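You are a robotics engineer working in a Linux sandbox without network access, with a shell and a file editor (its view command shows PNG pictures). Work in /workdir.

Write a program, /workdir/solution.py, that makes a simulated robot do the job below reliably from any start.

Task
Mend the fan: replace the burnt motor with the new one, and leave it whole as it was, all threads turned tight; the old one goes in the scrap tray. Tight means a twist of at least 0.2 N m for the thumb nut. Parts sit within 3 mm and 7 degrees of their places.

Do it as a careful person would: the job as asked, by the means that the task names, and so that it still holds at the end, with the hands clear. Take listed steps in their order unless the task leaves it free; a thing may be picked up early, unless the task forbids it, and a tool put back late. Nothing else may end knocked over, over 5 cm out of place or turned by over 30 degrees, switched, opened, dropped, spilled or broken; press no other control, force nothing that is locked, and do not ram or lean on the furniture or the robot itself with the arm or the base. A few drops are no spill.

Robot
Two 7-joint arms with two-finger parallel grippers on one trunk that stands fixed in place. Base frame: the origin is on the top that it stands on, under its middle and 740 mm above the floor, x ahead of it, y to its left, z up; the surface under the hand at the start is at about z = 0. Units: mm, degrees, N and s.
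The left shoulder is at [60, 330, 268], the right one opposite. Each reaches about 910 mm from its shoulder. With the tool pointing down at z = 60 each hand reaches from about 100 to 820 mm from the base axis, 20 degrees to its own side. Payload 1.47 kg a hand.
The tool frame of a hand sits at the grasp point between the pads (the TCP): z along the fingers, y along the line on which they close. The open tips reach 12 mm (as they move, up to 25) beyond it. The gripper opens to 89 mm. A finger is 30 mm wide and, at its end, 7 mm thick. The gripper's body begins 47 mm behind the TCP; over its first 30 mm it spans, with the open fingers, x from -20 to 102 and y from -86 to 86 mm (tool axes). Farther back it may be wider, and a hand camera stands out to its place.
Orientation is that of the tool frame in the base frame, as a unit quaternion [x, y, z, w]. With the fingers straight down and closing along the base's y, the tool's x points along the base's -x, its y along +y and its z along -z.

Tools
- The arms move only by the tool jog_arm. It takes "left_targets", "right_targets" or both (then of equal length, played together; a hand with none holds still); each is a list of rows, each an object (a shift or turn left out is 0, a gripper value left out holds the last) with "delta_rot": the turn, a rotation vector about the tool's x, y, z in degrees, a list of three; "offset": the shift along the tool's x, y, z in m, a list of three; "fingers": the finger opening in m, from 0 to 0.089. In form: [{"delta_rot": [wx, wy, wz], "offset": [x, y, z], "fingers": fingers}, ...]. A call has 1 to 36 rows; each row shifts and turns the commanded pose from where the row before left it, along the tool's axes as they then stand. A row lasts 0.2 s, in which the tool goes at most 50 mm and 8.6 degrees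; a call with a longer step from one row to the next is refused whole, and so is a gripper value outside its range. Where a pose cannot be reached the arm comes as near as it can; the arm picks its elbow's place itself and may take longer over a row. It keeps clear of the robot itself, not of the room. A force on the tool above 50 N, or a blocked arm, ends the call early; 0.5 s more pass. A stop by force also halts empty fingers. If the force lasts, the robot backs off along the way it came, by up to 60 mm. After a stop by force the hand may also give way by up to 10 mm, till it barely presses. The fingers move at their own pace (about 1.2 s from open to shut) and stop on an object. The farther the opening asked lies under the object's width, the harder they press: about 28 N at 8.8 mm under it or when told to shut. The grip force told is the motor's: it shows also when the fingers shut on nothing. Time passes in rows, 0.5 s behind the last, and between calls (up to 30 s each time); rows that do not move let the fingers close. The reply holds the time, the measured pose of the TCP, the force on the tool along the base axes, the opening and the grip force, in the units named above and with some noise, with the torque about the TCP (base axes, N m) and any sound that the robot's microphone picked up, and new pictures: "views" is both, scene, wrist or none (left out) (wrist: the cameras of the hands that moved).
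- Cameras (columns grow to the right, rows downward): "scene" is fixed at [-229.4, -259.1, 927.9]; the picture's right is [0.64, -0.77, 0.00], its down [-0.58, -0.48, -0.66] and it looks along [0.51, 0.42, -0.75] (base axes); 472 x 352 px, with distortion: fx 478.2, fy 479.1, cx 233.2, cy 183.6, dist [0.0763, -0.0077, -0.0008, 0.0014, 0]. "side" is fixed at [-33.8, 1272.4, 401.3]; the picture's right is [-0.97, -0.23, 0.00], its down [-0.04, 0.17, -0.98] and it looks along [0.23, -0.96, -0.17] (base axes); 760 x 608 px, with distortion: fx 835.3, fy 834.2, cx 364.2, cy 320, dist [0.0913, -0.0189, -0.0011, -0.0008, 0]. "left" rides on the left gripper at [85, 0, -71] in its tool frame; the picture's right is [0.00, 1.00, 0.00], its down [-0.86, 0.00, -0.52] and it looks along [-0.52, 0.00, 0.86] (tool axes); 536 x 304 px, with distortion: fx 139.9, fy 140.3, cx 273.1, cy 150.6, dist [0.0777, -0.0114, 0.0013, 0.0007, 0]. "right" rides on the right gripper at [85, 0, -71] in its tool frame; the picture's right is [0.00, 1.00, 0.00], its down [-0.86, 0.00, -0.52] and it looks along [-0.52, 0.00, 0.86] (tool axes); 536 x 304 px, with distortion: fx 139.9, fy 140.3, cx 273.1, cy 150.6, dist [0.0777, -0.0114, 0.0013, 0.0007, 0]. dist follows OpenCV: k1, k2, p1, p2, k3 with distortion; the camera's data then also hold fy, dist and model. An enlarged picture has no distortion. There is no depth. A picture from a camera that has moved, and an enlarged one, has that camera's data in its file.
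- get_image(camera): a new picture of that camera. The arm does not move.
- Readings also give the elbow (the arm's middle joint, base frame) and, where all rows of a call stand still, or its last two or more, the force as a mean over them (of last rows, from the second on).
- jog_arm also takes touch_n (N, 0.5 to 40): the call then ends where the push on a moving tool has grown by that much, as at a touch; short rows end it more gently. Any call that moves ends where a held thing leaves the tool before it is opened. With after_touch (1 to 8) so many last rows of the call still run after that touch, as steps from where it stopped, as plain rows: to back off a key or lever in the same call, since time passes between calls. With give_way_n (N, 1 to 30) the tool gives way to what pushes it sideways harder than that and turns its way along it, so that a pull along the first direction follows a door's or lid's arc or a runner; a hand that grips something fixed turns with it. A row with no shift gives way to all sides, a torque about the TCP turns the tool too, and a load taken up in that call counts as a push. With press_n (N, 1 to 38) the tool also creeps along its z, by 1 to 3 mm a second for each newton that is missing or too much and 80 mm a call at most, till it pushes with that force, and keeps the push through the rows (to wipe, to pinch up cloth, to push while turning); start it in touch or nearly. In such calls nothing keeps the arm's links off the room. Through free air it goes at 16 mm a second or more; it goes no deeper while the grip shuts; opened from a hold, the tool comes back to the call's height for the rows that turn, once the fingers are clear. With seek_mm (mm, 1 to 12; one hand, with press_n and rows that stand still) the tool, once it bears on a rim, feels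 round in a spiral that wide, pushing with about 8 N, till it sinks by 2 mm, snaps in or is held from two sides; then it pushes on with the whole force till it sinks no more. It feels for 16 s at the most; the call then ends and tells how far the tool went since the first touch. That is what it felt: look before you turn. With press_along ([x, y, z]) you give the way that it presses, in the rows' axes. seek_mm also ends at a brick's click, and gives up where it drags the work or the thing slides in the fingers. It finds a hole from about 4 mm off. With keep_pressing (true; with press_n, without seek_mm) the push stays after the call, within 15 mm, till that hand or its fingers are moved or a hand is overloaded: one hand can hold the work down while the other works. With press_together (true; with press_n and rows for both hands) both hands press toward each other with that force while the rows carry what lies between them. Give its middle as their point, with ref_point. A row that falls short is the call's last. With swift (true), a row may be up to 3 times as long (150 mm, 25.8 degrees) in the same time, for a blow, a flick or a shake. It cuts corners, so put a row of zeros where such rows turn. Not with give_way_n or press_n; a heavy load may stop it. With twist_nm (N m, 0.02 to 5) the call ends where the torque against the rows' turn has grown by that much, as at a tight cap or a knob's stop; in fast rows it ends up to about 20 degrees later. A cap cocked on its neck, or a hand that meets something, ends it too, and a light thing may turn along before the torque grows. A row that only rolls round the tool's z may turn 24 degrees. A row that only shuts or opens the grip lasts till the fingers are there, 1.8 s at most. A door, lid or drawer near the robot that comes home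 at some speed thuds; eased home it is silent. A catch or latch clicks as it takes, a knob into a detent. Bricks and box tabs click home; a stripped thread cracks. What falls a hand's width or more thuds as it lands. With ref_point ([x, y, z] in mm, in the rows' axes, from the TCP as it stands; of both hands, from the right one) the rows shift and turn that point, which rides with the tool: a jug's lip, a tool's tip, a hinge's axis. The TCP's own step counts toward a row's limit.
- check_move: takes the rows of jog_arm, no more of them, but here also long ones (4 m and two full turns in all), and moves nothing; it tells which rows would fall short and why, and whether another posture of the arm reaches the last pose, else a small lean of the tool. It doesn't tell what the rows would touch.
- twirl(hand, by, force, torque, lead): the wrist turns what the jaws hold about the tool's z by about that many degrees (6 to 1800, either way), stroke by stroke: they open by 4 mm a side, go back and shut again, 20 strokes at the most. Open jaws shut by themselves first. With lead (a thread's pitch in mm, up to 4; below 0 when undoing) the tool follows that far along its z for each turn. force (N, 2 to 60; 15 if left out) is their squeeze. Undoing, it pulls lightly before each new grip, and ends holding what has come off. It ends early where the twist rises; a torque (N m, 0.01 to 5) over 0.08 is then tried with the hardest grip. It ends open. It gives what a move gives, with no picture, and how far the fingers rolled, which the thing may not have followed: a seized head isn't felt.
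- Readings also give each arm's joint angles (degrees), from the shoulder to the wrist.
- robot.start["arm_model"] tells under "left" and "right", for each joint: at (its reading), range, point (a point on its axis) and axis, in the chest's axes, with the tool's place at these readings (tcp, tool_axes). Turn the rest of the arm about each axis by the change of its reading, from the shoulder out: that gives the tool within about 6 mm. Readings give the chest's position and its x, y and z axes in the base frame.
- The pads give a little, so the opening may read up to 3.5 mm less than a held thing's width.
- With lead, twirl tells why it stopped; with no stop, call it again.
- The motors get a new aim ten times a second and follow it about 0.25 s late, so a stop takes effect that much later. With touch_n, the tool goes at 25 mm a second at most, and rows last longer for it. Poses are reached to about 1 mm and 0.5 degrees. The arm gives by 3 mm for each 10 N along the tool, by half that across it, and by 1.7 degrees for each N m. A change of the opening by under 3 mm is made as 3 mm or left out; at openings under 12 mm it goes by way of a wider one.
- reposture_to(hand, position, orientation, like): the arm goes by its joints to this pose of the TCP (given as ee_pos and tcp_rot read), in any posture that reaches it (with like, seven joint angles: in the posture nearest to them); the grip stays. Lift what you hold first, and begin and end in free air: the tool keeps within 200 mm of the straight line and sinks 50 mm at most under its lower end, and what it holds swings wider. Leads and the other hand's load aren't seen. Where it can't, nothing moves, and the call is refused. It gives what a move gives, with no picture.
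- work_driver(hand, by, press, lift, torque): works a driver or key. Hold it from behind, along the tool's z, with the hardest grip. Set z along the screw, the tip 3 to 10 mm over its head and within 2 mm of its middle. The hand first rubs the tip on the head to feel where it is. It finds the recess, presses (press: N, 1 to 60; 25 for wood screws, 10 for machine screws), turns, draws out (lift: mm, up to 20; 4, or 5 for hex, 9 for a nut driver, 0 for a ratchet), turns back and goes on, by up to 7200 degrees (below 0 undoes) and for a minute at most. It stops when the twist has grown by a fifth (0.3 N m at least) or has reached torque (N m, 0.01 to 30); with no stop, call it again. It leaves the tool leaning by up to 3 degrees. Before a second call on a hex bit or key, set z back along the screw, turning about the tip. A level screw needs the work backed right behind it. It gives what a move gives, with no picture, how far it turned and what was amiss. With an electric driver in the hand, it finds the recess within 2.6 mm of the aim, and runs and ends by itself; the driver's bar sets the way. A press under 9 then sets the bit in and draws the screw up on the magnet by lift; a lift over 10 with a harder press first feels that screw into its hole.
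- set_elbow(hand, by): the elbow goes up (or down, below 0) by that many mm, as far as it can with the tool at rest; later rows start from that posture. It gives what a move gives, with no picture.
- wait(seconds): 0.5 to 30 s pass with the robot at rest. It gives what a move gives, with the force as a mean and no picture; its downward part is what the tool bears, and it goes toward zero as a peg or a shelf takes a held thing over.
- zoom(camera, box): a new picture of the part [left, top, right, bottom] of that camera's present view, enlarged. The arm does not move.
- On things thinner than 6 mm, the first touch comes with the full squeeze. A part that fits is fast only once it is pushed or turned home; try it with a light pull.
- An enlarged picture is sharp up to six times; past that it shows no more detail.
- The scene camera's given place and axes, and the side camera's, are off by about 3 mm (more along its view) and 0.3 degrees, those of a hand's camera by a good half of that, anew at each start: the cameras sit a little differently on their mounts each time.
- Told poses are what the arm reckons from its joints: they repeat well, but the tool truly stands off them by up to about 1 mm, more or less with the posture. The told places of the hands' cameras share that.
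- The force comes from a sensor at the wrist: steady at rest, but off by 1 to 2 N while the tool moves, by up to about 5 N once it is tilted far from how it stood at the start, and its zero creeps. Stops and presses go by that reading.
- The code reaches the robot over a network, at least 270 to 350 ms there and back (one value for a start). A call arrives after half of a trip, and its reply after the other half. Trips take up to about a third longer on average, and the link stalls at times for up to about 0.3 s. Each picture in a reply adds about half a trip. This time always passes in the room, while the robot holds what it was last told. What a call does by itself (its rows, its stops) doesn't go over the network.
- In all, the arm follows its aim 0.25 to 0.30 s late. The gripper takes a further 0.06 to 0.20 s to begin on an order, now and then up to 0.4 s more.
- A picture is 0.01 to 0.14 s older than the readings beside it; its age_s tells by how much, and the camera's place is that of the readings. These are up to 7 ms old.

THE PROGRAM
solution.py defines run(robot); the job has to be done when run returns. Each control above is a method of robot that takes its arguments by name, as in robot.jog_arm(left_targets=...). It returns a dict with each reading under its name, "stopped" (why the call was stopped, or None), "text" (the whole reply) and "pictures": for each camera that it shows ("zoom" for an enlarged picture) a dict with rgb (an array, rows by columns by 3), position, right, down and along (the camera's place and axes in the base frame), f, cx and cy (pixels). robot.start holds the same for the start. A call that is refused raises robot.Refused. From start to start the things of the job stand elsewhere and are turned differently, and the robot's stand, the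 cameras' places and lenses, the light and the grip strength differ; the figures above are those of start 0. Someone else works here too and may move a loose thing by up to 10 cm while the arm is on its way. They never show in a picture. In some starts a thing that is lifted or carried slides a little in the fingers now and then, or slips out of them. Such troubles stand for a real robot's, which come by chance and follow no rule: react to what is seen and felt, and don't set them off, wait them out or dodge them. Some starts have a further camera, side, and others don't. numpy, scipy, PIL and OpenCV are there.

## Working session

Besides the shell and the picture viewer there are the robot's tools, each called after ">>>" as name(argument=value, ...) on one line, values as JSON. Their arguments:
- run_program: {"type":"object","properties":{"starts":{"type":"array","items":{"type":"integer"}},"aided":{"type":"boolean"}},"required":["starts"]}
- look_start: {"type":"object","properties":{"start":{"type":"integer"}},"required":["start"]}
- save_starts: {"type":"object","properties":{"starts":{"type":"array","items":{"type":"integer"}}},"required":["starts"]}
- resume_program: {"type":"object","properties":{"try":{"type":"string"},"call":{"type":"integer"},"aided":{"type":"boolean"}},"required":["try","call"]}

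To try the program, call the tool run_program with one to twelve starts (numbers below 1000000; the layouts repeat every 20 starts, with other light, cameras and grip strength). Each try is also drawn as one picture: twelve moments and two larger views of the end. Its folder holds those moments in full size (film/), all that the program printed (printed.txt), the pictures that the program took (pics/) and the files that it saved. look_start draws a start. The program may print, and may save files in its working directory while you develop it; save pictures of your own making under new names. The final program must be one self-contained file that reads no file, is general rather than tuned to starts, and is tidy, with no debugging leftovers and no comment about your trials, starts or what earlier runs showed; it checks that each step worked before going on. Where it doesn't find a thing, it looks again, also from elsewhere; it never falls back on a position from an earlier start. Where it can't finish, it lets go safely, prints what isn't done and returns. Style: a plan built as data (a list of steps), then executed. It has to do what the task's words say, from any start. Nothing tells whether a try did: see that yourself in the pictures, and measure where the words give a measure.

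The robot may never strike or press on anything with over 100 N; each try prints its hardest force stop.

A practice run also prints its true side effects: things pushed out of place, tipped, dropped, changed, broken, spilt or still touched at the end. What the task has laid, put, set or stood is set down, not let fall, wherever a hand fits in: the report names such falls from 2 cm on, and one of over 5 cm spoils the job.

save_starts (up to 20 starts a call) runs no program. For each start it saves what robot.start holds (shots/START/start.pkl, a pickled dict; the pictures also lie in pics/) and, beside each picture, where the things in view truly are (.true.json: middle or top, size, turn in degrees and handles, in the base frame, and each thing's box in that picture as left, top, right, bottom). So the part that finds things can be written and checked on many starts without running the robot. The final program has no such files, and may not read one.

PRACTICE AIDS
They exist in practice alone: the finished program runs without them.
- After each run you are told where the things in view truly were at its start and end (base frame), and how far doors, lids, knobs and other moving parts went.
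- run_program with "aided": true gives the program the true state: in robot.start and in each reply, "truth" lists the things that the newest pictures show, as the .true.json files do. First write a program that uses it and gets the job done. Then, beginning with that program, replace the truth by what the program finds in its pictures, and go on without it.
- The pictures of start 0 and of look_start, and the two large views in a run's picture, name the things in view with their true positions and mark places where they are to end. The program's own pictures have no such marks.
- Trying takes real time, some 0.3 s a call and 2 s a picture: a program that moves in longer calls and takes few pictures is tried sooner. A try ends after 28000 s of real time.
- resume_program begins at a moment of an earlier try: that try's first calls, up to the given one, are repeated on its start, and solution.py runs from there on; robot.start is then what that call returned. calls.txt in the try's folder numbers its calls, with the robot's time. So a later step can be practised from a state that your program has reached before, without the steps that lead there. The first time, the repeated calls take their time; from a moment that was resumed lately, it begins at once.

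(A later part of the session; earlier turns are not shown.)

```bash
cd /workdir && grep -H "search \['LEAF" runs/03[34]_start*/log.txt runs/029_start*/log.txt | cut -c1-150; for s in 0 7; do echo "#### $s"; grep -n "^==\|^!!\|    grip \|hunt \|found \|TEST" runs/034_start$s/log.txt | cut -c1-220; done
```

```text
runs/033_start1/log.txt:    search ['LEAFLET'] [(0.95, [428.0, 118.0], 168), (0.55, [107.0, -140.0], -141), (0.52, [122.0, 274.0], 27)]
runs/033_start14/log.txt:    search ['LEAFLET'] [(0.9, [437.0, -98.0], -12), (0.57, [26.0, -176.0], 180), (0.53, [-16.0, 166.0], 165)]
runs/034_start0/log.txt:    search ['LEAFLET'] [(0.9, [506.0, 178.0], -6), (0.53, [257.0, 130.0], 87), (0.51, [200.0, -230.0], 90)]
runs/034_start1/log.txt:    search ['LEAFLET'] [(0.95, [428.0, 118.0], 168), (0.53, [107.0, -140.0], -141), (0.52, [80.0, 253.0], -141)]
runs/034_start10/log.txt:    search ['LEAFLET'] [(0.93, [461.0, 67.0], -174), (0.52, [-7.0, 181.0], 171), (0.52, [194.0, -134.0], -174)]
runs/034_start11/log.txt:    search ['LEAFLET'] [(0.91, [428.0, 49.0], 9), (0.54, [194.0, -128.0], -174), (0.52, [-7.0, 187.0], 171)]
runs/034_start13/log.txt:    search ['LEAFLET'] [(0.9, [473.0, 79.0], 174), (0.51, [194.0, -137.0], -174), (0.48, [-10.0, 169.0], 168)]
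runs/034_start17/log.txt:    search ['LEAFLET'] [(0.8, [437.0, -83.0], 0), (0.56, [179.0, -365.0], -90), (0.48, [-19.0, -170.0], -165)]
runs/034_start19/log.txt:    search ['LEAFLET'] [(0.84, [401.0, 7.0], -3), (0.51, [119.0, 298.0], 33), (0.5, [95.0, -383.0], -102)]
runs/034_start2/log.txt:    search ['LEAFLET'] [(0.76, [398.0, 55.0], -3), (0.54, [-64.0, 166.0], 180), (0.5, [131.0, -20.0], -123)]
runs/034_start3/log.txt:    search ['LEAFLET'] [(0.93, [479.0, -107.0], -177), (0.51, [95.0, -374.0], -105), (0.49, [155.0, 289.0], 45)]
runs/034_start5/log.txt:    search ['LEAFLET'] [(0.78, [437.0, 34.0], -3), (0.57, [107.0, -134.0], -138), (0.55, [74.0, 244.0], -144)]
runs/034_start7/log.txt:    search ['LEAFLET'] [(0.91, [473.0, 22.0], 9), (0.51, [191.0, -131.0], -174), (0.51, [-16.0, 184.0], 171)]
runs/034_start9/log.txt:    search ['LEAFLET'] [(0.95, [518.0, 112.0], 0), (0.52, [209.0, 619.0], -90), (0.5, [191.0, -128.0], -174)]
runs/029_start0/log.txt:    search ['LEAFLET'] [(0.9, [506.0, 175.0], -6), (0.54, [242.0, 133.0], 90), (0.51, [200.0, -230.0], 90)]
runs/029_start1/log.txt:    search ['LEAFLET'] [(0.95, [428.0, 118.0], 168), (0.55, [107.0, -140.0], -141), (0.52, [122.0, 274.0], 27)]
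runs/029_start11/log.txt:    search ['LEAFLET'] [(0.9, [428.0, 49.0], 9), (0.52, [194.0, -128.0], -174), (0.51, [-10.0, 187.0], 171)]
runs/029_start13/log.txt:    search ['LEAFLET'] [(0.91, [473.0, 79.0], 174), (0.52, [194.0, -137.0], -174), (0.5, [-10.0, 169.0], 168)]
runs/029_start14/log.txt:    search ['LEAFLET'] [(0.9, [437.0, -98.0], -12), (0.57, [26.0, -176.0], 180), (0.54, [-13.0, 175.0], 168)]
runs/029_start18/log.txt:    search ['LEAFLET'] [(0.95, [491.0, -68.0], -174), (0.51, [-16.0, 178.0], 168), (0.51, [107.0, -368.0], -90)]
runs/029_start19/log.txt:    search ['LEAFLET'] [(0.84, [401.0, 7.0], -3), (0.51, [119.0, 298.0], 33), (0.5, [95.0, -383.0], -102)]
runs/029_start2/log.txt:    search ['LEAFLET'] [(0.77, [398.0, 55.0], -3), (0.54, [-64.0, 166.0], 180), (0.5, [134.0, -17.0], -123)]
runs/029_start3/log.txt:    search ['LEAFLET'] [(0.92, [479.0, -107.0], -177), (0.51, [92.0, -374.0], -105), (0.5, [155.0, 289.0], 45)]
runs/029_start5/log.txt:    search ['LEAFLET'] [(0.78, [437.0, 34.0], -3), (0.58, [110.0, -137.0], -141), (0.55, [74.0, 244.0], -144)]
runs/029_start7/log.txt:    search ['LEAFLET'] [(0.91, [473.0, 22.0], 9), (0.52, [-13.0, 184.0], 171), (0.5, [188.0, -128.0], -174)]
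runs/029_start9/log.txt:    search ['LEAFLET'] [(0.95, [518.0, 115.0], 0), (0.5, [188.0, -125.0], -174), (0.5, [206.0, 619.0], -90)]
#### 0
1:== survey ['leaflet', 'tray', 'frame', 'new motor'] call 0 real 0 cpu 0
15:== calibrate ['frame'] call 11 real 16 cpu 2
37:== take_off ['guard'] call 30 real 54 cpu 4
50:    grip guard cost 6.5 left makeshift False short 0.0 tool [180.9 109.9 136.3] y-96.1 l180.0
78:== note_yaw ['wheel'] call 72 real 201 cpu 7
87:== take_off ['wheel'] call 75 real 208 cpu 8
88:    grip wheel cost 5.9 right makeshift False short 0.0 tool [180.  110.1 114.3] y72.4 l180.0
114:== note_layout ['burnt motor', 'bridge', 'first nut', 'second nut'] call 103 real 265 cpu 9
133:== unscrew ['first nut'] call 106 real 270 cpu 10
134:    grip first nut cost 17.6 right makeshift False short 0.0 tool [180.5  56.5  79.9] y83.9 l180.0
215:== unscrew ['second nut'] call 189 real 643 cpu 12
216:    grip second nut cost 18.0 right makeshift False short 0.0 tool [181.  164.8  79.9] y83.8 l180.0
297:== take_off ['bridge'] call 272 real 1008 cpu 14
298:    grip bridge cost 12.3 right makeshift False short 0.0 tool [181.3 111.1  69.2] y54.0 l180.0
321:== take_off ['grommet'] call 297 real 1067 cpu 15
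322:    grip grommet cost 8.5 right makeshift False short 0.0 tool [181.5 111.8  64.9] y143.9 l180.0
343:== scrap ['burnt motor'] call 321 real 1121 cpu 16
344:    grip burnt motor cost 17.6 right makeshift False short 0.0 tool [203.5 111.2  42.8] y-180.0 l160.0
366:== put_in ['new motor'] call 343 real 1178 cpu 19
367:    grip new motor cost 11.0 right makeshift False short 0.0 tool [320.7 283.5  30.5] y0.0 l180.0
379:!! Beginning a step again: the right hand did not get to its place
382:    grip new motor cost 13.9 right makeshift False short 0.0 tool [321.3 281.6  30.5] y-153.4 l180.0
389:!! Beginning a step again: the fingers met something on their way to the new motor
392:    hunt new motor last [318.3 295.7   0. ] y-73.2
400:    found new motor table [320.3 294.4   0. ] y-73.4 mid [324.1 281.4  41.1] cpu 2 TRUE [([320.0, 281.0, 41.0], 0)]
401:    grip new motor cost 14.2 right makeshift False short 0.0 tool [324.3 280.9  38.1] y0.0 l180.0
429:== put_in ['grommet'] call 401 real 1284 cpu 25
430:    grip grommet cost 12.2 right makeshift False short 0.0 tool [ 299.1 -115.6   26.9] y0.0 l180.0
440:!! Beginning a step again: the fingers missed the grommet
444:    hunt grommet last [ 299.7 -114.8    0. ] y0.0
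451:    found grommet table [ 366.9 -184.     0. ] y113.1 mid [ 366.9 -184.     7.4] cpu 9 TRUE [([366.0, -184.0, 7.0], 0)]
452:    grip grommet cost 11.4 right makeshift False short 0.0 tool [ 366.9 -184.    26.9] y0.0 l180.0
479:== put_in ['bridge'] call 449 real 1391 cpu 35
480:    grip bridge cost 16.1 right makeshift False short 0.0 tool [341.5 -52.8  29.2] y180.0 l180.0
490:    TEST DROP ('bridge', 'put_in') 100 0 0
495:!! Beginning a step again: the bridge slipped out of the fingers
499:    hunt bridge last [341.9 -52.8  99.6] y-134.9
507:    found bridge table [366.1 -31.9   0. ] y-161.2 mid [366.1 -31.9   6.2] cpu 2 TRUE [([365.0, -33.0, 6.0], 0)]
508:    grip bridge cost inf None
509:!! Beginning a step again: no hand can get at the bridge
510:    hunt bridge last [366.1 -31.9   0. ] y-161.2
518:    found bridge table [366.2 -31.9   0. ] y-161.2 mid [366.2 -31.9   6.2] cpu 1 TRUE [([365.0, -33.0, 6.0], 0)]
519:    grip bridge cost inf None
520:!! Beginning a step again: no hand can get at the bridge
521:    hunt bridge last [366.2 -31.9   0. ] y-161.2
529:    found bridge table [366.3 -32.    0. ] y-161.2 mid [366.3 -32.    6.2] cpu 1 TRUE [([365.0, -33.0, 6.0], 0)]
530:    grip bridge cost inf None
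531:!! Beginning a step again: no hand can get at the bridge
532:    hunt bridge last [366.3 -32.    0. ] y-161.2
540:    found bridge table [366.1 -31.8   0. ] y-161.2 mid [366.1 -31.8   6.2] cpu 1 TRUE [([365.0, -33.0, 6.0], 0)]
541:    grip bridge cost inf None
542:!! Beginning a step again: no hand can get at the bridge
543:    hunt bridge last [366.1 -31.8   0. ] y-161.2
551:    found bridge table [366.  -31.9   0. ] y-161.2 mid [366.  -31.9   6.3] cpu 1 TRUE [([365.0, -33.0, 6.0], 0)]
552:    grip bridge cost inf None
553:!! Beginning a step again: no hand can get at the bridge
554:    hunt bridge last [366.  -31.9   0. ] y-161.2
562:    found bridge table [366.2 -31.8   0. ] y-161.2 mid [366.2 -31.8   6.2] cpu 1 TRUE [([365.0, -33.0, 6.0], 0)]
563:    grip bridge cost inf None
564:!! Beginning a step again: no hand can get at the bridge
565:    hunt bridge last [366.2 -31.8   0. ] y-161.2
573:    found bridge table [366.1 -31.9   0. ] y-161.2 mid [366.1 -31.9   6.2] cpu 1 TRUE [([365.0, -33.0, 6.0], 0)]
574:    grip bridge cost inf None
575:!! Giving up: no hand can get at the bridge
578:!! Not done: put in bridge; screw on first nut; screw on second nut; put in wheel; snap on guard; clear hands
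#### 7
1:== survey ['leaflet', 'tray', 'frame', 'new motor'] call 0 real 0 cpu 0
14:== calibrate ['frame'] call 10 real 16 cpu 2
36:== take_off ['guard'] call 29 real 53 cpu 4
48:    grip guard cost 5.4 left makeshift False short 0.0 tool [180.2  60.3 136.3] y-165.2 l180.0
76:== note_yaw ['wheel'] call 70 real 196 cpu 7
85:== take_off ['wheel'] call 73 real 202 cpu 8
86:    grip wheel cost 4.7 left makeshift False short 0.0 tool [180.2  61.8 114.2] y-86.7 l180.0
107:== note_layout ['burnt motor', 'bridge', 'first nut', 'second nut'] call 96 real 254 cpu 9
126:== unscrew ['first nut'] call 99 real 261 cpu 10
127:    grip first nut cost 17.4 left makeshift False short 0.0 tool [180.2   7.7  79.9] y-75.2 l180.0
208:== unscrew ['second nut'] call 182 real 663 cpu 15
209:    grip second nut cost 18.8 right makeshift False short 0.0 tool [179.6 115.1  79.9] y44.7 l180.0
286:!! Beginning a step again: the second nut slipped out of the fingers
287:    hunt second nut last [296.4 -50.2 178.6] y42.4
294:    found second nut table [300.5 -42.3   0. ] y-141.3 mid [300.5 -42.3   8.3] cpu 10 TRUE [([300.0, -43.0, 9.0], 0), ([320.0, 46.0, 9.0], 0)]
295:== take_off ['bridge'] call 267 real 1034 cpu 29
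296:    grip bridge cost 12.2 right makeshift False short 0.0 tool [180.1  61.   69.1] y74.8 l180.0
310:!! Beginning a step again: the second nut is not where it was
311:    hunt second nut last [300.5 -42.3   0. ] y-141.3
322:    found second nut table [299.6 -42.5   0. ] y73.4 mid [299.6 -42.5   8.2] cpu 10 TRUE [([300.0, -43.0, 9.0], 0), ([320.0, 46.0, 9.0], 0)]
326:  [298] REFUSED reposture_to it found no way there; nothing moved [('position', [484.21, -337.17, 273.92]), ('like', [49.71, -11.07, -51.0, 116.27, -0.1, 74.7, 52.66]), ('orientation', [0.89, -0.45, -0.06, -0.05])] r
327:  [298] REFUSED reposture_to it found no way there; nothing moved [('position', [462.05, -351.83, 298.22]), ('like', [48.14, -17.81, -48.81, 116.57, -4.8, 79.14, 55.32]), ('orientation', [0.89, -0.45, -0.06, -0.05])]
331:!! Beginning a step again: the bridge slipped out of the fingers
332:    hunt bridge last [ 476.2 -345.4  332. ] y-143.2 l10.3
340:    found bridge table [ 433.4 -383.     0. ] y153.3 mid [ 433.4 -383.     6.2] cpu 2 TRUE [([433.0, -383.0, 6.0], 0)]
341:== take_off ['grommet'] call 309 real 1175 cpu 42
342:    grip grommet cost 8.3 right makeshift False short 0.0 tool [180.5  61.1  64.9] y164.8 l180.0
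364:== scrap ['burnt motor'] call 334 real 1224 cpu 44
365:    grip burnt motor cost 16.9 left makeshift False short 0.0 tool [194.4  60.9  44.1] y164.8 l180.0
377:    TEST DROP ('burnt motor', 'scrap') 50 0 0
382:!! Beginning a step again: the burnt motor slipped out of the fingers
386:    hunt burnt motor last [179.8  61.8  66.4] y-0.0
397:    found burnt motor fan [180.1  62.    6. ] y-0.0 mid [193.6  62.   47.1] cpu 51 TRUE [([193.0, 62.0, 47.0], 0)]
398:    grip burnt motor cost 15.9 left makeshift False short 0.0 tool [194.1  62.   44.1] y164.7 l180.0
421:== put_in ['new motor'] call 388 real 1413 cpu 101
422:    grip new motor cost 13.6 right makeshift False short 0.0 tool [266.1 242.6  30.5] y90.0 l180.0
435:!! Beginning a step again: the fingers met something on their way to the new motor
438:    hunt new motor last [270.5 228.3   0. ] y91.5
446:    found new motor table [270.6 228.6   0. ] y90.7 mid [270.4 242.1  41.1] cpu 2 TRUE [([270.0, 242.0, 41.0], 0)]
447:    grip new motor cost 13.9 right makeshift False short 0.0 tool [270.4 242.6  38.1] y0.0 l180.0
475:== put_in ['grommet'] call 438 real 1491 cpu 104
476:    grip grommet cost 11.7 right makeshift False short 0.0 tool [173.1 192.7  26.9] y0.0 l180.0
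486:    TEST DROP ('grommet', 'put_in') 60 0 0
491:!! Beginning a step again: the grommet slipped out of the fingers
495:    hunt grommet last [173.8 192.4  59.6] y45.2
508:    found grommet table [173.5 192.    0. ] y-24.5 mid [173.5 192.    7.4] cpu 9 TRUE [([173.0, 192.0, 7.0], 0)]
509:    grip grommet cost 16.3 right makeshift False short 0.0 tool [173.5 192.   26.9] y0.0 l180.0
536:== put_in ['bridge'] call 496 real 1590 cpu 114
537:    grip bridge cost 14.5 right makeshift False short 0.0 tool [ 433.4 -383.    29.2] y0.0 l180.0
568:== screw_on ['first nut'] call 526 real 1640 cpu 115
569:    grip first nut cost 21.0 right makeshift False short 0.0 tool [321.1  46.   27.9] y26.6 l180.0
579:!! Beginning a step again: the fingers missed the first nut
583:    hunt first nut last [320.6  46.1   0. ] y-45.0
590:    found first nut table [313.4 113.8   0. ] y-17.4 mid [313.4 113.8   8.2] cpu 8 TRUE [([300.0, -43.0, 9.0], 0), ([314.0, 113.0, 9.0], 0)]
591:    grip first nut cost 25.1 right makeshift False short 0.0 tool [313.4 113.8  27.9] y-14.0 l180.0
684:== screw_on ['second nut'] call 639 real 1971 cpu 126
685:    grip second nut cost 20.4 right makeshift False short 0.0 tool [300.9 -42.5  27.9] y0.0 l180.0
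781:== put_in ['wheel'] call 734 real 2299 cpu 130
782:    grip wheel cost 7.5 left makeshift False short 0.0 tool [ 193.6 -122.3   44.2] y-93.6 l180.0
798:    TEST DROP ('wheel', 'put_in') 60 0 0
803:!! Beginning a step again: the wheel slipped out of the fingers
807:    hunt wheel last [ 193.8 -122.6   59.6] y85.9
815:    found wheel table [ 191.9 -118.9    0. ] y83.8 mid [ 193.  -117.9   14.7] cpu 2 TRUE [([193.0, -120.0, 16.0], 0)]
816:    grip wheel cost 6.5 left makeshift False short 0.0 tool [ 191.9 -118.9   44.2] y180.0 l180.0
845:== snap_on ['guard'] call 793 real 2395 cpu 134
846:    grip guard cost 7.2 left makeshift False short 0.0 tool [362.6 362.   38.3] y-90.0 l180.0
890:== clear_hands [] call 836 real 2478 cpu 137
894:!! The fan is mended.
```

```bash
cd /workdir && n=$(grep -n "TEST DROP" runs/034_start2/log.txt | head -1 | cut -d: -f1); sed -n "$((n-8)),$((n+62))p" runs/034_start2/log.txt | sed -e 's/  */ /g' -e 's/\[ /[/g' -e 's/j=\[[^]]*\]//' | cut -c1-190
```

```text
 [167] t=374 r jog_8 p=[179.8 -43.5 79.8] y-28 l0.1 F=[0.6 0.5 0. ] T=0.00 w=36.9 g=0.1  
 [168] t=376 r jog_2 [0.0] p=[179.7 -43.5 79.9] y-28 l0.1 F=[0.5 -0.6 0.3] T=-0.01 w=23.9 g=28.1  
 [169] t=382 r jog_23 {'twist_nm': 0.15} p=[179.6 -43.4 80. ] y148 l0.2 F=[0.6 -0.1 0. ] T=0.00 w=23.9 g=28.0  
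 [170] t=383 r jog_2 [0.0368] p=[179.7 -43.4 79.9] y148 l0.2 F=[0.7 0. -0.1] T=0.00 w=36.9 g=0.1  
 [171] t=385 r jog_4 p=[179.7 -43.6 79.7] y60 l0.1 F=[0.6 0.1 0.2] T=0.00 w=36.9 g=0.0  
 [172] t=386 r jog_1 p=[180.3 -43.6 86.1] y60 l0.1 F=[0.8 0. 0. ] T=0.00 w=36.9 g=0.0  
 [173] t=388 r jog_2 [0.0] p=[180.3 -43.5 86. ] y60 l0.3 F=[0.6 0.1 0.1] T=0.00 w=24.9 g=27.8  
 [174] t=392 r jog_15 {'touch_n': 4} p=[180.1 -43.6 100.4] y60 l0.1 F=[0.8 0.3 -0.4] T=0.00 w=24.9 g=28.1  
 TEST DROP ('first nut', 'unscrew') 90 0 0
 [175] t=398 r jog_23 p=[180. -43.5 189.9] y60 l0.1 F=[0.9 0.2 -0.4] T=0.00 w=24.9 g=28.0  
 [176] t=399 r jog_1 p=[179.9 -43.4 189.8] y60 l0.3 F=[0.8 0.2 -0.5] T=0.00 w=24.9 g=27.7  
 [177] t=402 r jog_5 [0.032799999999999996, 0] p=[179.9 -43.4 189.8] y60 l0.3 F=[0.8 0. 0. ] T=0.00 w=0.0 g=23.2  heard: thud
 [178] t=404 r jog_4 p=[179.9 -43.4 189.8] y60 l0.3 F=[0.9 0.1 0. ] T=0.00 w=0.0 g=23.2  
!! Beginning a step again: the first nut slipped out of the fingers
 [179] t=405 r jog_2 [0.014] p=[179.9 -43.4 189.8] y60 l0.1 F=[0.9 0.1 0. ] T=0.00 w=14.1 g=0.0  
 [180] t=407 r jog_3 {'touch_n': 12} p=[180.1 -43.6 201.9] y60 l0.1 F=[0.8 0. 0. ] T=0.00 w=14.1 g=0.0  
 [181] t=408 r jog_1 p=[179.8 -44.1 204.7] y60 l0.3 F=[0.8 -0.1 0. ] T=0.00 w=14.1 g=0.0  
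 hunt first nut last [179.9 -43.6 161.6] y0.2
 [182] t=413 r repo p=[159.9 -154. 204.9] y180 l0.4 F=[0.8 0. 0.1] T=0.00 w=14.1 g=0.0  
 [184] t=419 r repo p=[215.1 -104.2 205.7] y-60 l0.1 F=[0.8 0.1 0.1] T=0.01 w=14.1 g=0.0  
 look_round [179.9 -43.5 0. ] 170 [183, 185]
 [186] t=423 r repo p=[202.2 -19.6 204.8] y-0 l0.2 F=[0.9 0. 0.1] T=0.01 w=14.1 g=0.0  
 [188] t=428 r repo p=[202.6 -19.8 204.9] y150 l0.2 F=[0.9 0.2 0.1] T=0.00 w=14.1 g=0.1  
 look_round [201.9 -19.5 42. ] 37 [187, 189]
 found first nut fan [179.6 -43.3 51.9] y0.1 mid [179.6 -43.3 60.2] cpu 13 TRUE [([180.0, 65.0, 60.0], 0), ([180.0, -43.0, 66.0], 0)]
 grip first nut cost 17.7 right makeshift False short 0.0 tool [179.6 -43.3 79.8] y155.8 l180.0
 [190] t=442 r repo p=[180.3 -43.3 204.7] y60 l0.3 F=[0.8 -0.2 0. ] T=0.00 w=14.1 g=0.0  
 [191] t=445 r jog_2 [0.0368] p=[179.6 -43.7 205. ] y60 l0.3 F=[0.9 0.1 0.1] T=0.00 w=36.9 g=0.0  
 fit confirm #193 frame s=0.94 like=0.83 [179.7 11.2 -0.1] y0.1 d=[0.1 0.5 0. ] [0. 0. 0.1] ERR [-0.3 0.2 -0.1] 0.1 tilt 0
 [194] t=447 r jog_3 p=[179.8 -42.4 106.3] y60 l0.1 F=[0.5 0.1 -0.3] T=0.01 w=36.9 g=0.0  
 [195] t=450 r jog_7 {'touch_n': 6} p=[180.1 -42.8 79.5] y60 l0.1 F=[0.9 0.1 0. ] T=0.00 w=36.9 g=0.0  
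 [196] t=451 r jog_1 p=[180.2 -42.8 79.8] y60 l0.3 F=[1. 0.1 0.1] T=0.01 w=36.9 g=0.1  
 [197] t=452 r jog_1 p=[180.2 -42.8 79.8] y60 l0.3 F=[0.9 0.1 0.1] T=0.00 w=36.9 g=0.1  
 [198] t=453 r jog_1 p=[180.2 -43.2 85.8] y60 l0.3 F=[1. 0. 0.1] T=-0.01 w=36.9 g=0.0  
 [199] t=455 r jog_2 [0.0] p=[180.2 -43.2 85.7] y60 l0.3 F=[1.3 0. 0. ] T=0.01 w=24.3 g=28.4  
 [200] t=457 r jog_15 {'touch_n': 4} p=[180.2 -43.2 85.7] y60 l0.3 F=[1.1 -0.3 0. ] T=0.02 w=24.3 g=27.9  stopped in row 3 (right hand): TOUCH 
 [201] t=459 r jog_2 [0.0368] p=[180.2 -43.2 85.7] y60 l0.3 F=[1. 0. 0.1] T=0.00 w=37.2 g=0.1  
!! Beginning a step again: the first nut is still on its thread
 [202] t=462 r jog_12 {'touch_n': 12} p=[180.3 -43. 130.5] y60 l0.3 F=[0.8 0.2 -0.1] T=-0.01 w=37.2 g=0.1  
 [203] t=464 r jog_4 p=[180.3 -43.4 205.2] y60 l0.3 F=[0.8 0. -0.2] T=0.00 w=37.2 g=0.1  
 grip first nut cost 17.7 right makeshift False short 0.0 tool [179.8 -42.8 79.8] y95.8 l180.0
 [204] t=466 r repo p=[179.9 -43.1 205.2] y120 l0.3 F=[1. 0.2 0.1] T=-0.01 w=37.2 g=0.1  
 fit confirm #206 frame s=0.97 like=0.85 [179.5 11.2 -0.1] y0.1 d=[-0.2 -0.1 0. ] [-0. -0. -0.] ERR [-0.5 0.2 -0.1] 0.1 tilt 0
 [207] t=469 r jog_3 p=[180.2 -42.4 106.8] y120 l0.0 F=[0.7 0. 0. ] T=0.01 w=37.2 g=0.1  
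 [208] t=472 r jog_7 {'touch_n': 6} p=[179.8 -42.6 80.2] y120 l0.0 F=[0.9 -0.1 0.3] T=0.00 w=37.2 g=0.1  
 [209] t=473 r jog_1 p=[179.8 -42.7 80.3] y120 l0.0 F=[0.9 0. 0.3] T=0.00 w=37.2 g=0.1  
 [210] t=475 r jog_5 p=[179.9 -43. 79.8] y32 l0.1 F=[0.9 0. 0. ] T=0.00 w=37.2 g=0.1  
 [211] t=476 r jog_1 p=[179.8 -43.2 83.9] y32 l0.1 F=[1. 0.1 0.3] T=-0.01 w=37.2 g=0.0  
 [212] t=478 r jog_2 [0.0] p=[179.8 -43.2 83.8] y32 l0.0 F=[1.1 -0.2 0.5] T=-0.03 w=23.9 g=27.6  
 [213] t=479 r jog_3 p=[179.9 -43.2 83.8] y32 l0.2 F=[-1.4 -5.2 11.4] T=-0.04 w=23.9 g=28.3  
 [214] t=484 r jog_21 p=[180.3 -42.2 81.8] y71 l0.3 F=[1.6 -0.5 3.8] T=-0.45 w=23.9 g=27.3  
 [215] t=486 r jog_2 [0.0368] p=[179.5 -43. 79.8] y72 l0.3 F=[0.7 0. 0.4] T=0.00 w=36.9 g=0.0  
 [216] t=488 r jog_2 p=[179.7 -43.3 80.1] y32 l0.2 F=[0.9 0. 0.1] T=0.00 w=36.9 g=0.0  
 [217] t=490 r jog_2 [0.0] p=[179.7 -43.5 80. ] y32 l0.1 F=[1.4 -1. 0.2] T=0.00 w=23.6 g=28.0  
 [218] t=491 r jog_23 {'twist_nm': 0.15} p=[179.8 -43.4 80. ] y33 l0.1 F=[1.2 -0.2 0.2] T=0.01 w=23.9 g=27.9  stopped in row 2 (right hand): the torque grew by the amount asked 
 [219] t=493 r jog_2 [0.0368] p=[179.8 -43.4 79.9] y33 l0.1 F=[0.9 -0.1 0.3] T=0.00 w=36.9 g=0.1  
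 [220] t=494 r jog_1 p=[179.8 -43.4 79.9] y32 l0.2 F=[0.8 -0.1 0.2] T=0.00 w=36.9 g=0.1  
 [221] t=495 r jog_1 p=[179.7 -43.6 83.3] y32 l0.2 F=[0.8 0.1 0.2] T=-0.01 w=36.9 g=0.1  
 [222] t=497 r jog_2 [0.0] p=[179.8 -43.5 83.3] y32 l0.2 F=[0.8 0.3 0.3] T=-0.03 w=23.9 g=28.1  
 [223] t=498 r jog_3 p=[179.8 -43.5 83.3] y32 l0.2 F=[-1. -3.5 8.5] T=-0.04 w=23.9 g=27.8  
 [224] t=504 r jog_21 p=[179.9 -42.5 81.5] y71 l0.5 F=[1.1 -0.2 3.9] T=-0.44 w=23.9 g=27.8  
 [225] t=505 r jog_2 [0.0368] p=[180.2 -43.9 79.6] y72 l0.2 F=[0.9 0. 0.3] T=0.00 w=36.9 g=0.0  
 [226] t=507 r jog_2 p=[179.9 -43.9 80. ] y32 l0.3 F=[1.1 -0.3 0.3] T=0.00 w=36.9 g=0.1  
 [227] t=509 r jog_2 [0.0] p=[179.7 -43.3 80.3] y32 l0.2 F=[1. 0.4 0.4] T=0.01 w=23.6 g=28.2  
 [228] t=510 r jog_22 {'twist_nm': 0.15} p=[179.9 -43.3 80.3] y33 l0.2 F=[1.2 0.5 0.2] T=0.01 w=23.9 g=27.6  stopped in row 2 (right hand): the torque grew by the amount asked 
 [229] t=512 r jog_2 [0.0368] p=[179.9 -43.3 80.3] y33 l0.2 F=[0.9 0. 0.2] T=0.00 w=36.9 g=0.0  
 [230] t=513 r jog_1 p=[179.9 -43.3 80.2] y32 l0.1 F=[0.9 0.2 0.3] T=0.00 w=36.9 g=0.0  
 [231] t=514 r jog_1 p=[180.2 -43.2 83.9] y32 l0.3 F=[0.9 -0.1 0.2] T=0.00 w=36.9 g=0.0  
 [232] t=516 r jog_2 [0.0] p=[180. -43.3 83.7] y32 l0.1 F=[0.5 0.4 0.4] T=-0.03 w=23.9 g=27.6  
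 [233] t=518 r jog_3 p=[180.1 -43.3 83.7] y32 l0.2 F=[-1.1 -3.4 8.6] T=-0.03 w=23.9 g=27.4  
 [234] t=523 r jog_21 p=[180.1 -42.6 82. ] y71 l0.4 F=[0.7 0.2 4. ] T=-0.43 w=23.9 g=27.7  
```

```bash
cd /workdir && wc -l src/*.py && cat build.sh && ls dev runs | head -100
```

```text
  199 src/a_geometry.py
  177 src/b_shapes.py
  240 src/c_vision.py
  249 src/d_arm.py
  233 src/e_room.py
  767 src/f_job.py
 1865 total
#!/bin/bash
# usage: build.sh [final | STEPS]
cd /workdir
cat src/[a-f]_*.py > solution.py
if [ "$1" != final ]; then [ -n "$1" ] && echo "STEPS = $1" >> solution.py; cat dev/harness.py >> solution.py; fi
python -m pyflakes solution.py 2>/dev/null | head; python -c "compile(open('solution.py').read(),'s','exec')"
dev:
at.py
base.py
d1.py
d2.py
d3.py
dims.py
drops1.txt
dry.py
dryall.sh
e1.py
e10.py
e11.py
e12.py
e13.py
e2.py
e3.py
e4.py
e5.py
e6.py
e7.py
e8.py
e9.py
exp.sh
harness.py
hold0.py
kin0.py
lib0.py
mkdrops.py
model16.py
ortho.py
p1.py
pm.py
refit.py
sk.py
sk2.py
slips.py
src_021
src_029
src_034
sub.py
t1.py
t10.py
t11.py
t2.py
t20.py
t3.py
t4.py
t5.py
t6.py
t7.py
t8.py
t9.py
x1.py
x2.py
x3.py
x4.py
x5.py
x6.py
xlib.py

runs:
002_start19
003_start19
004_start16
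005_start16
006_start0
007_start16
008_start16
009_start16
010_start16
011_start16
012_start16
013_start16
014_start16
015_start16
016_start16
017_start16
018_start14
018_start18
018_start2
018_start5
019_start0
019_start1
019_start14
019_start16
019_start17
019_start19
019_start2
019_start5
020_start0
020_start14
021_start0
021_start1
021_start14
021_start16
021_start17
021_start18
021_start19
021_start2
```

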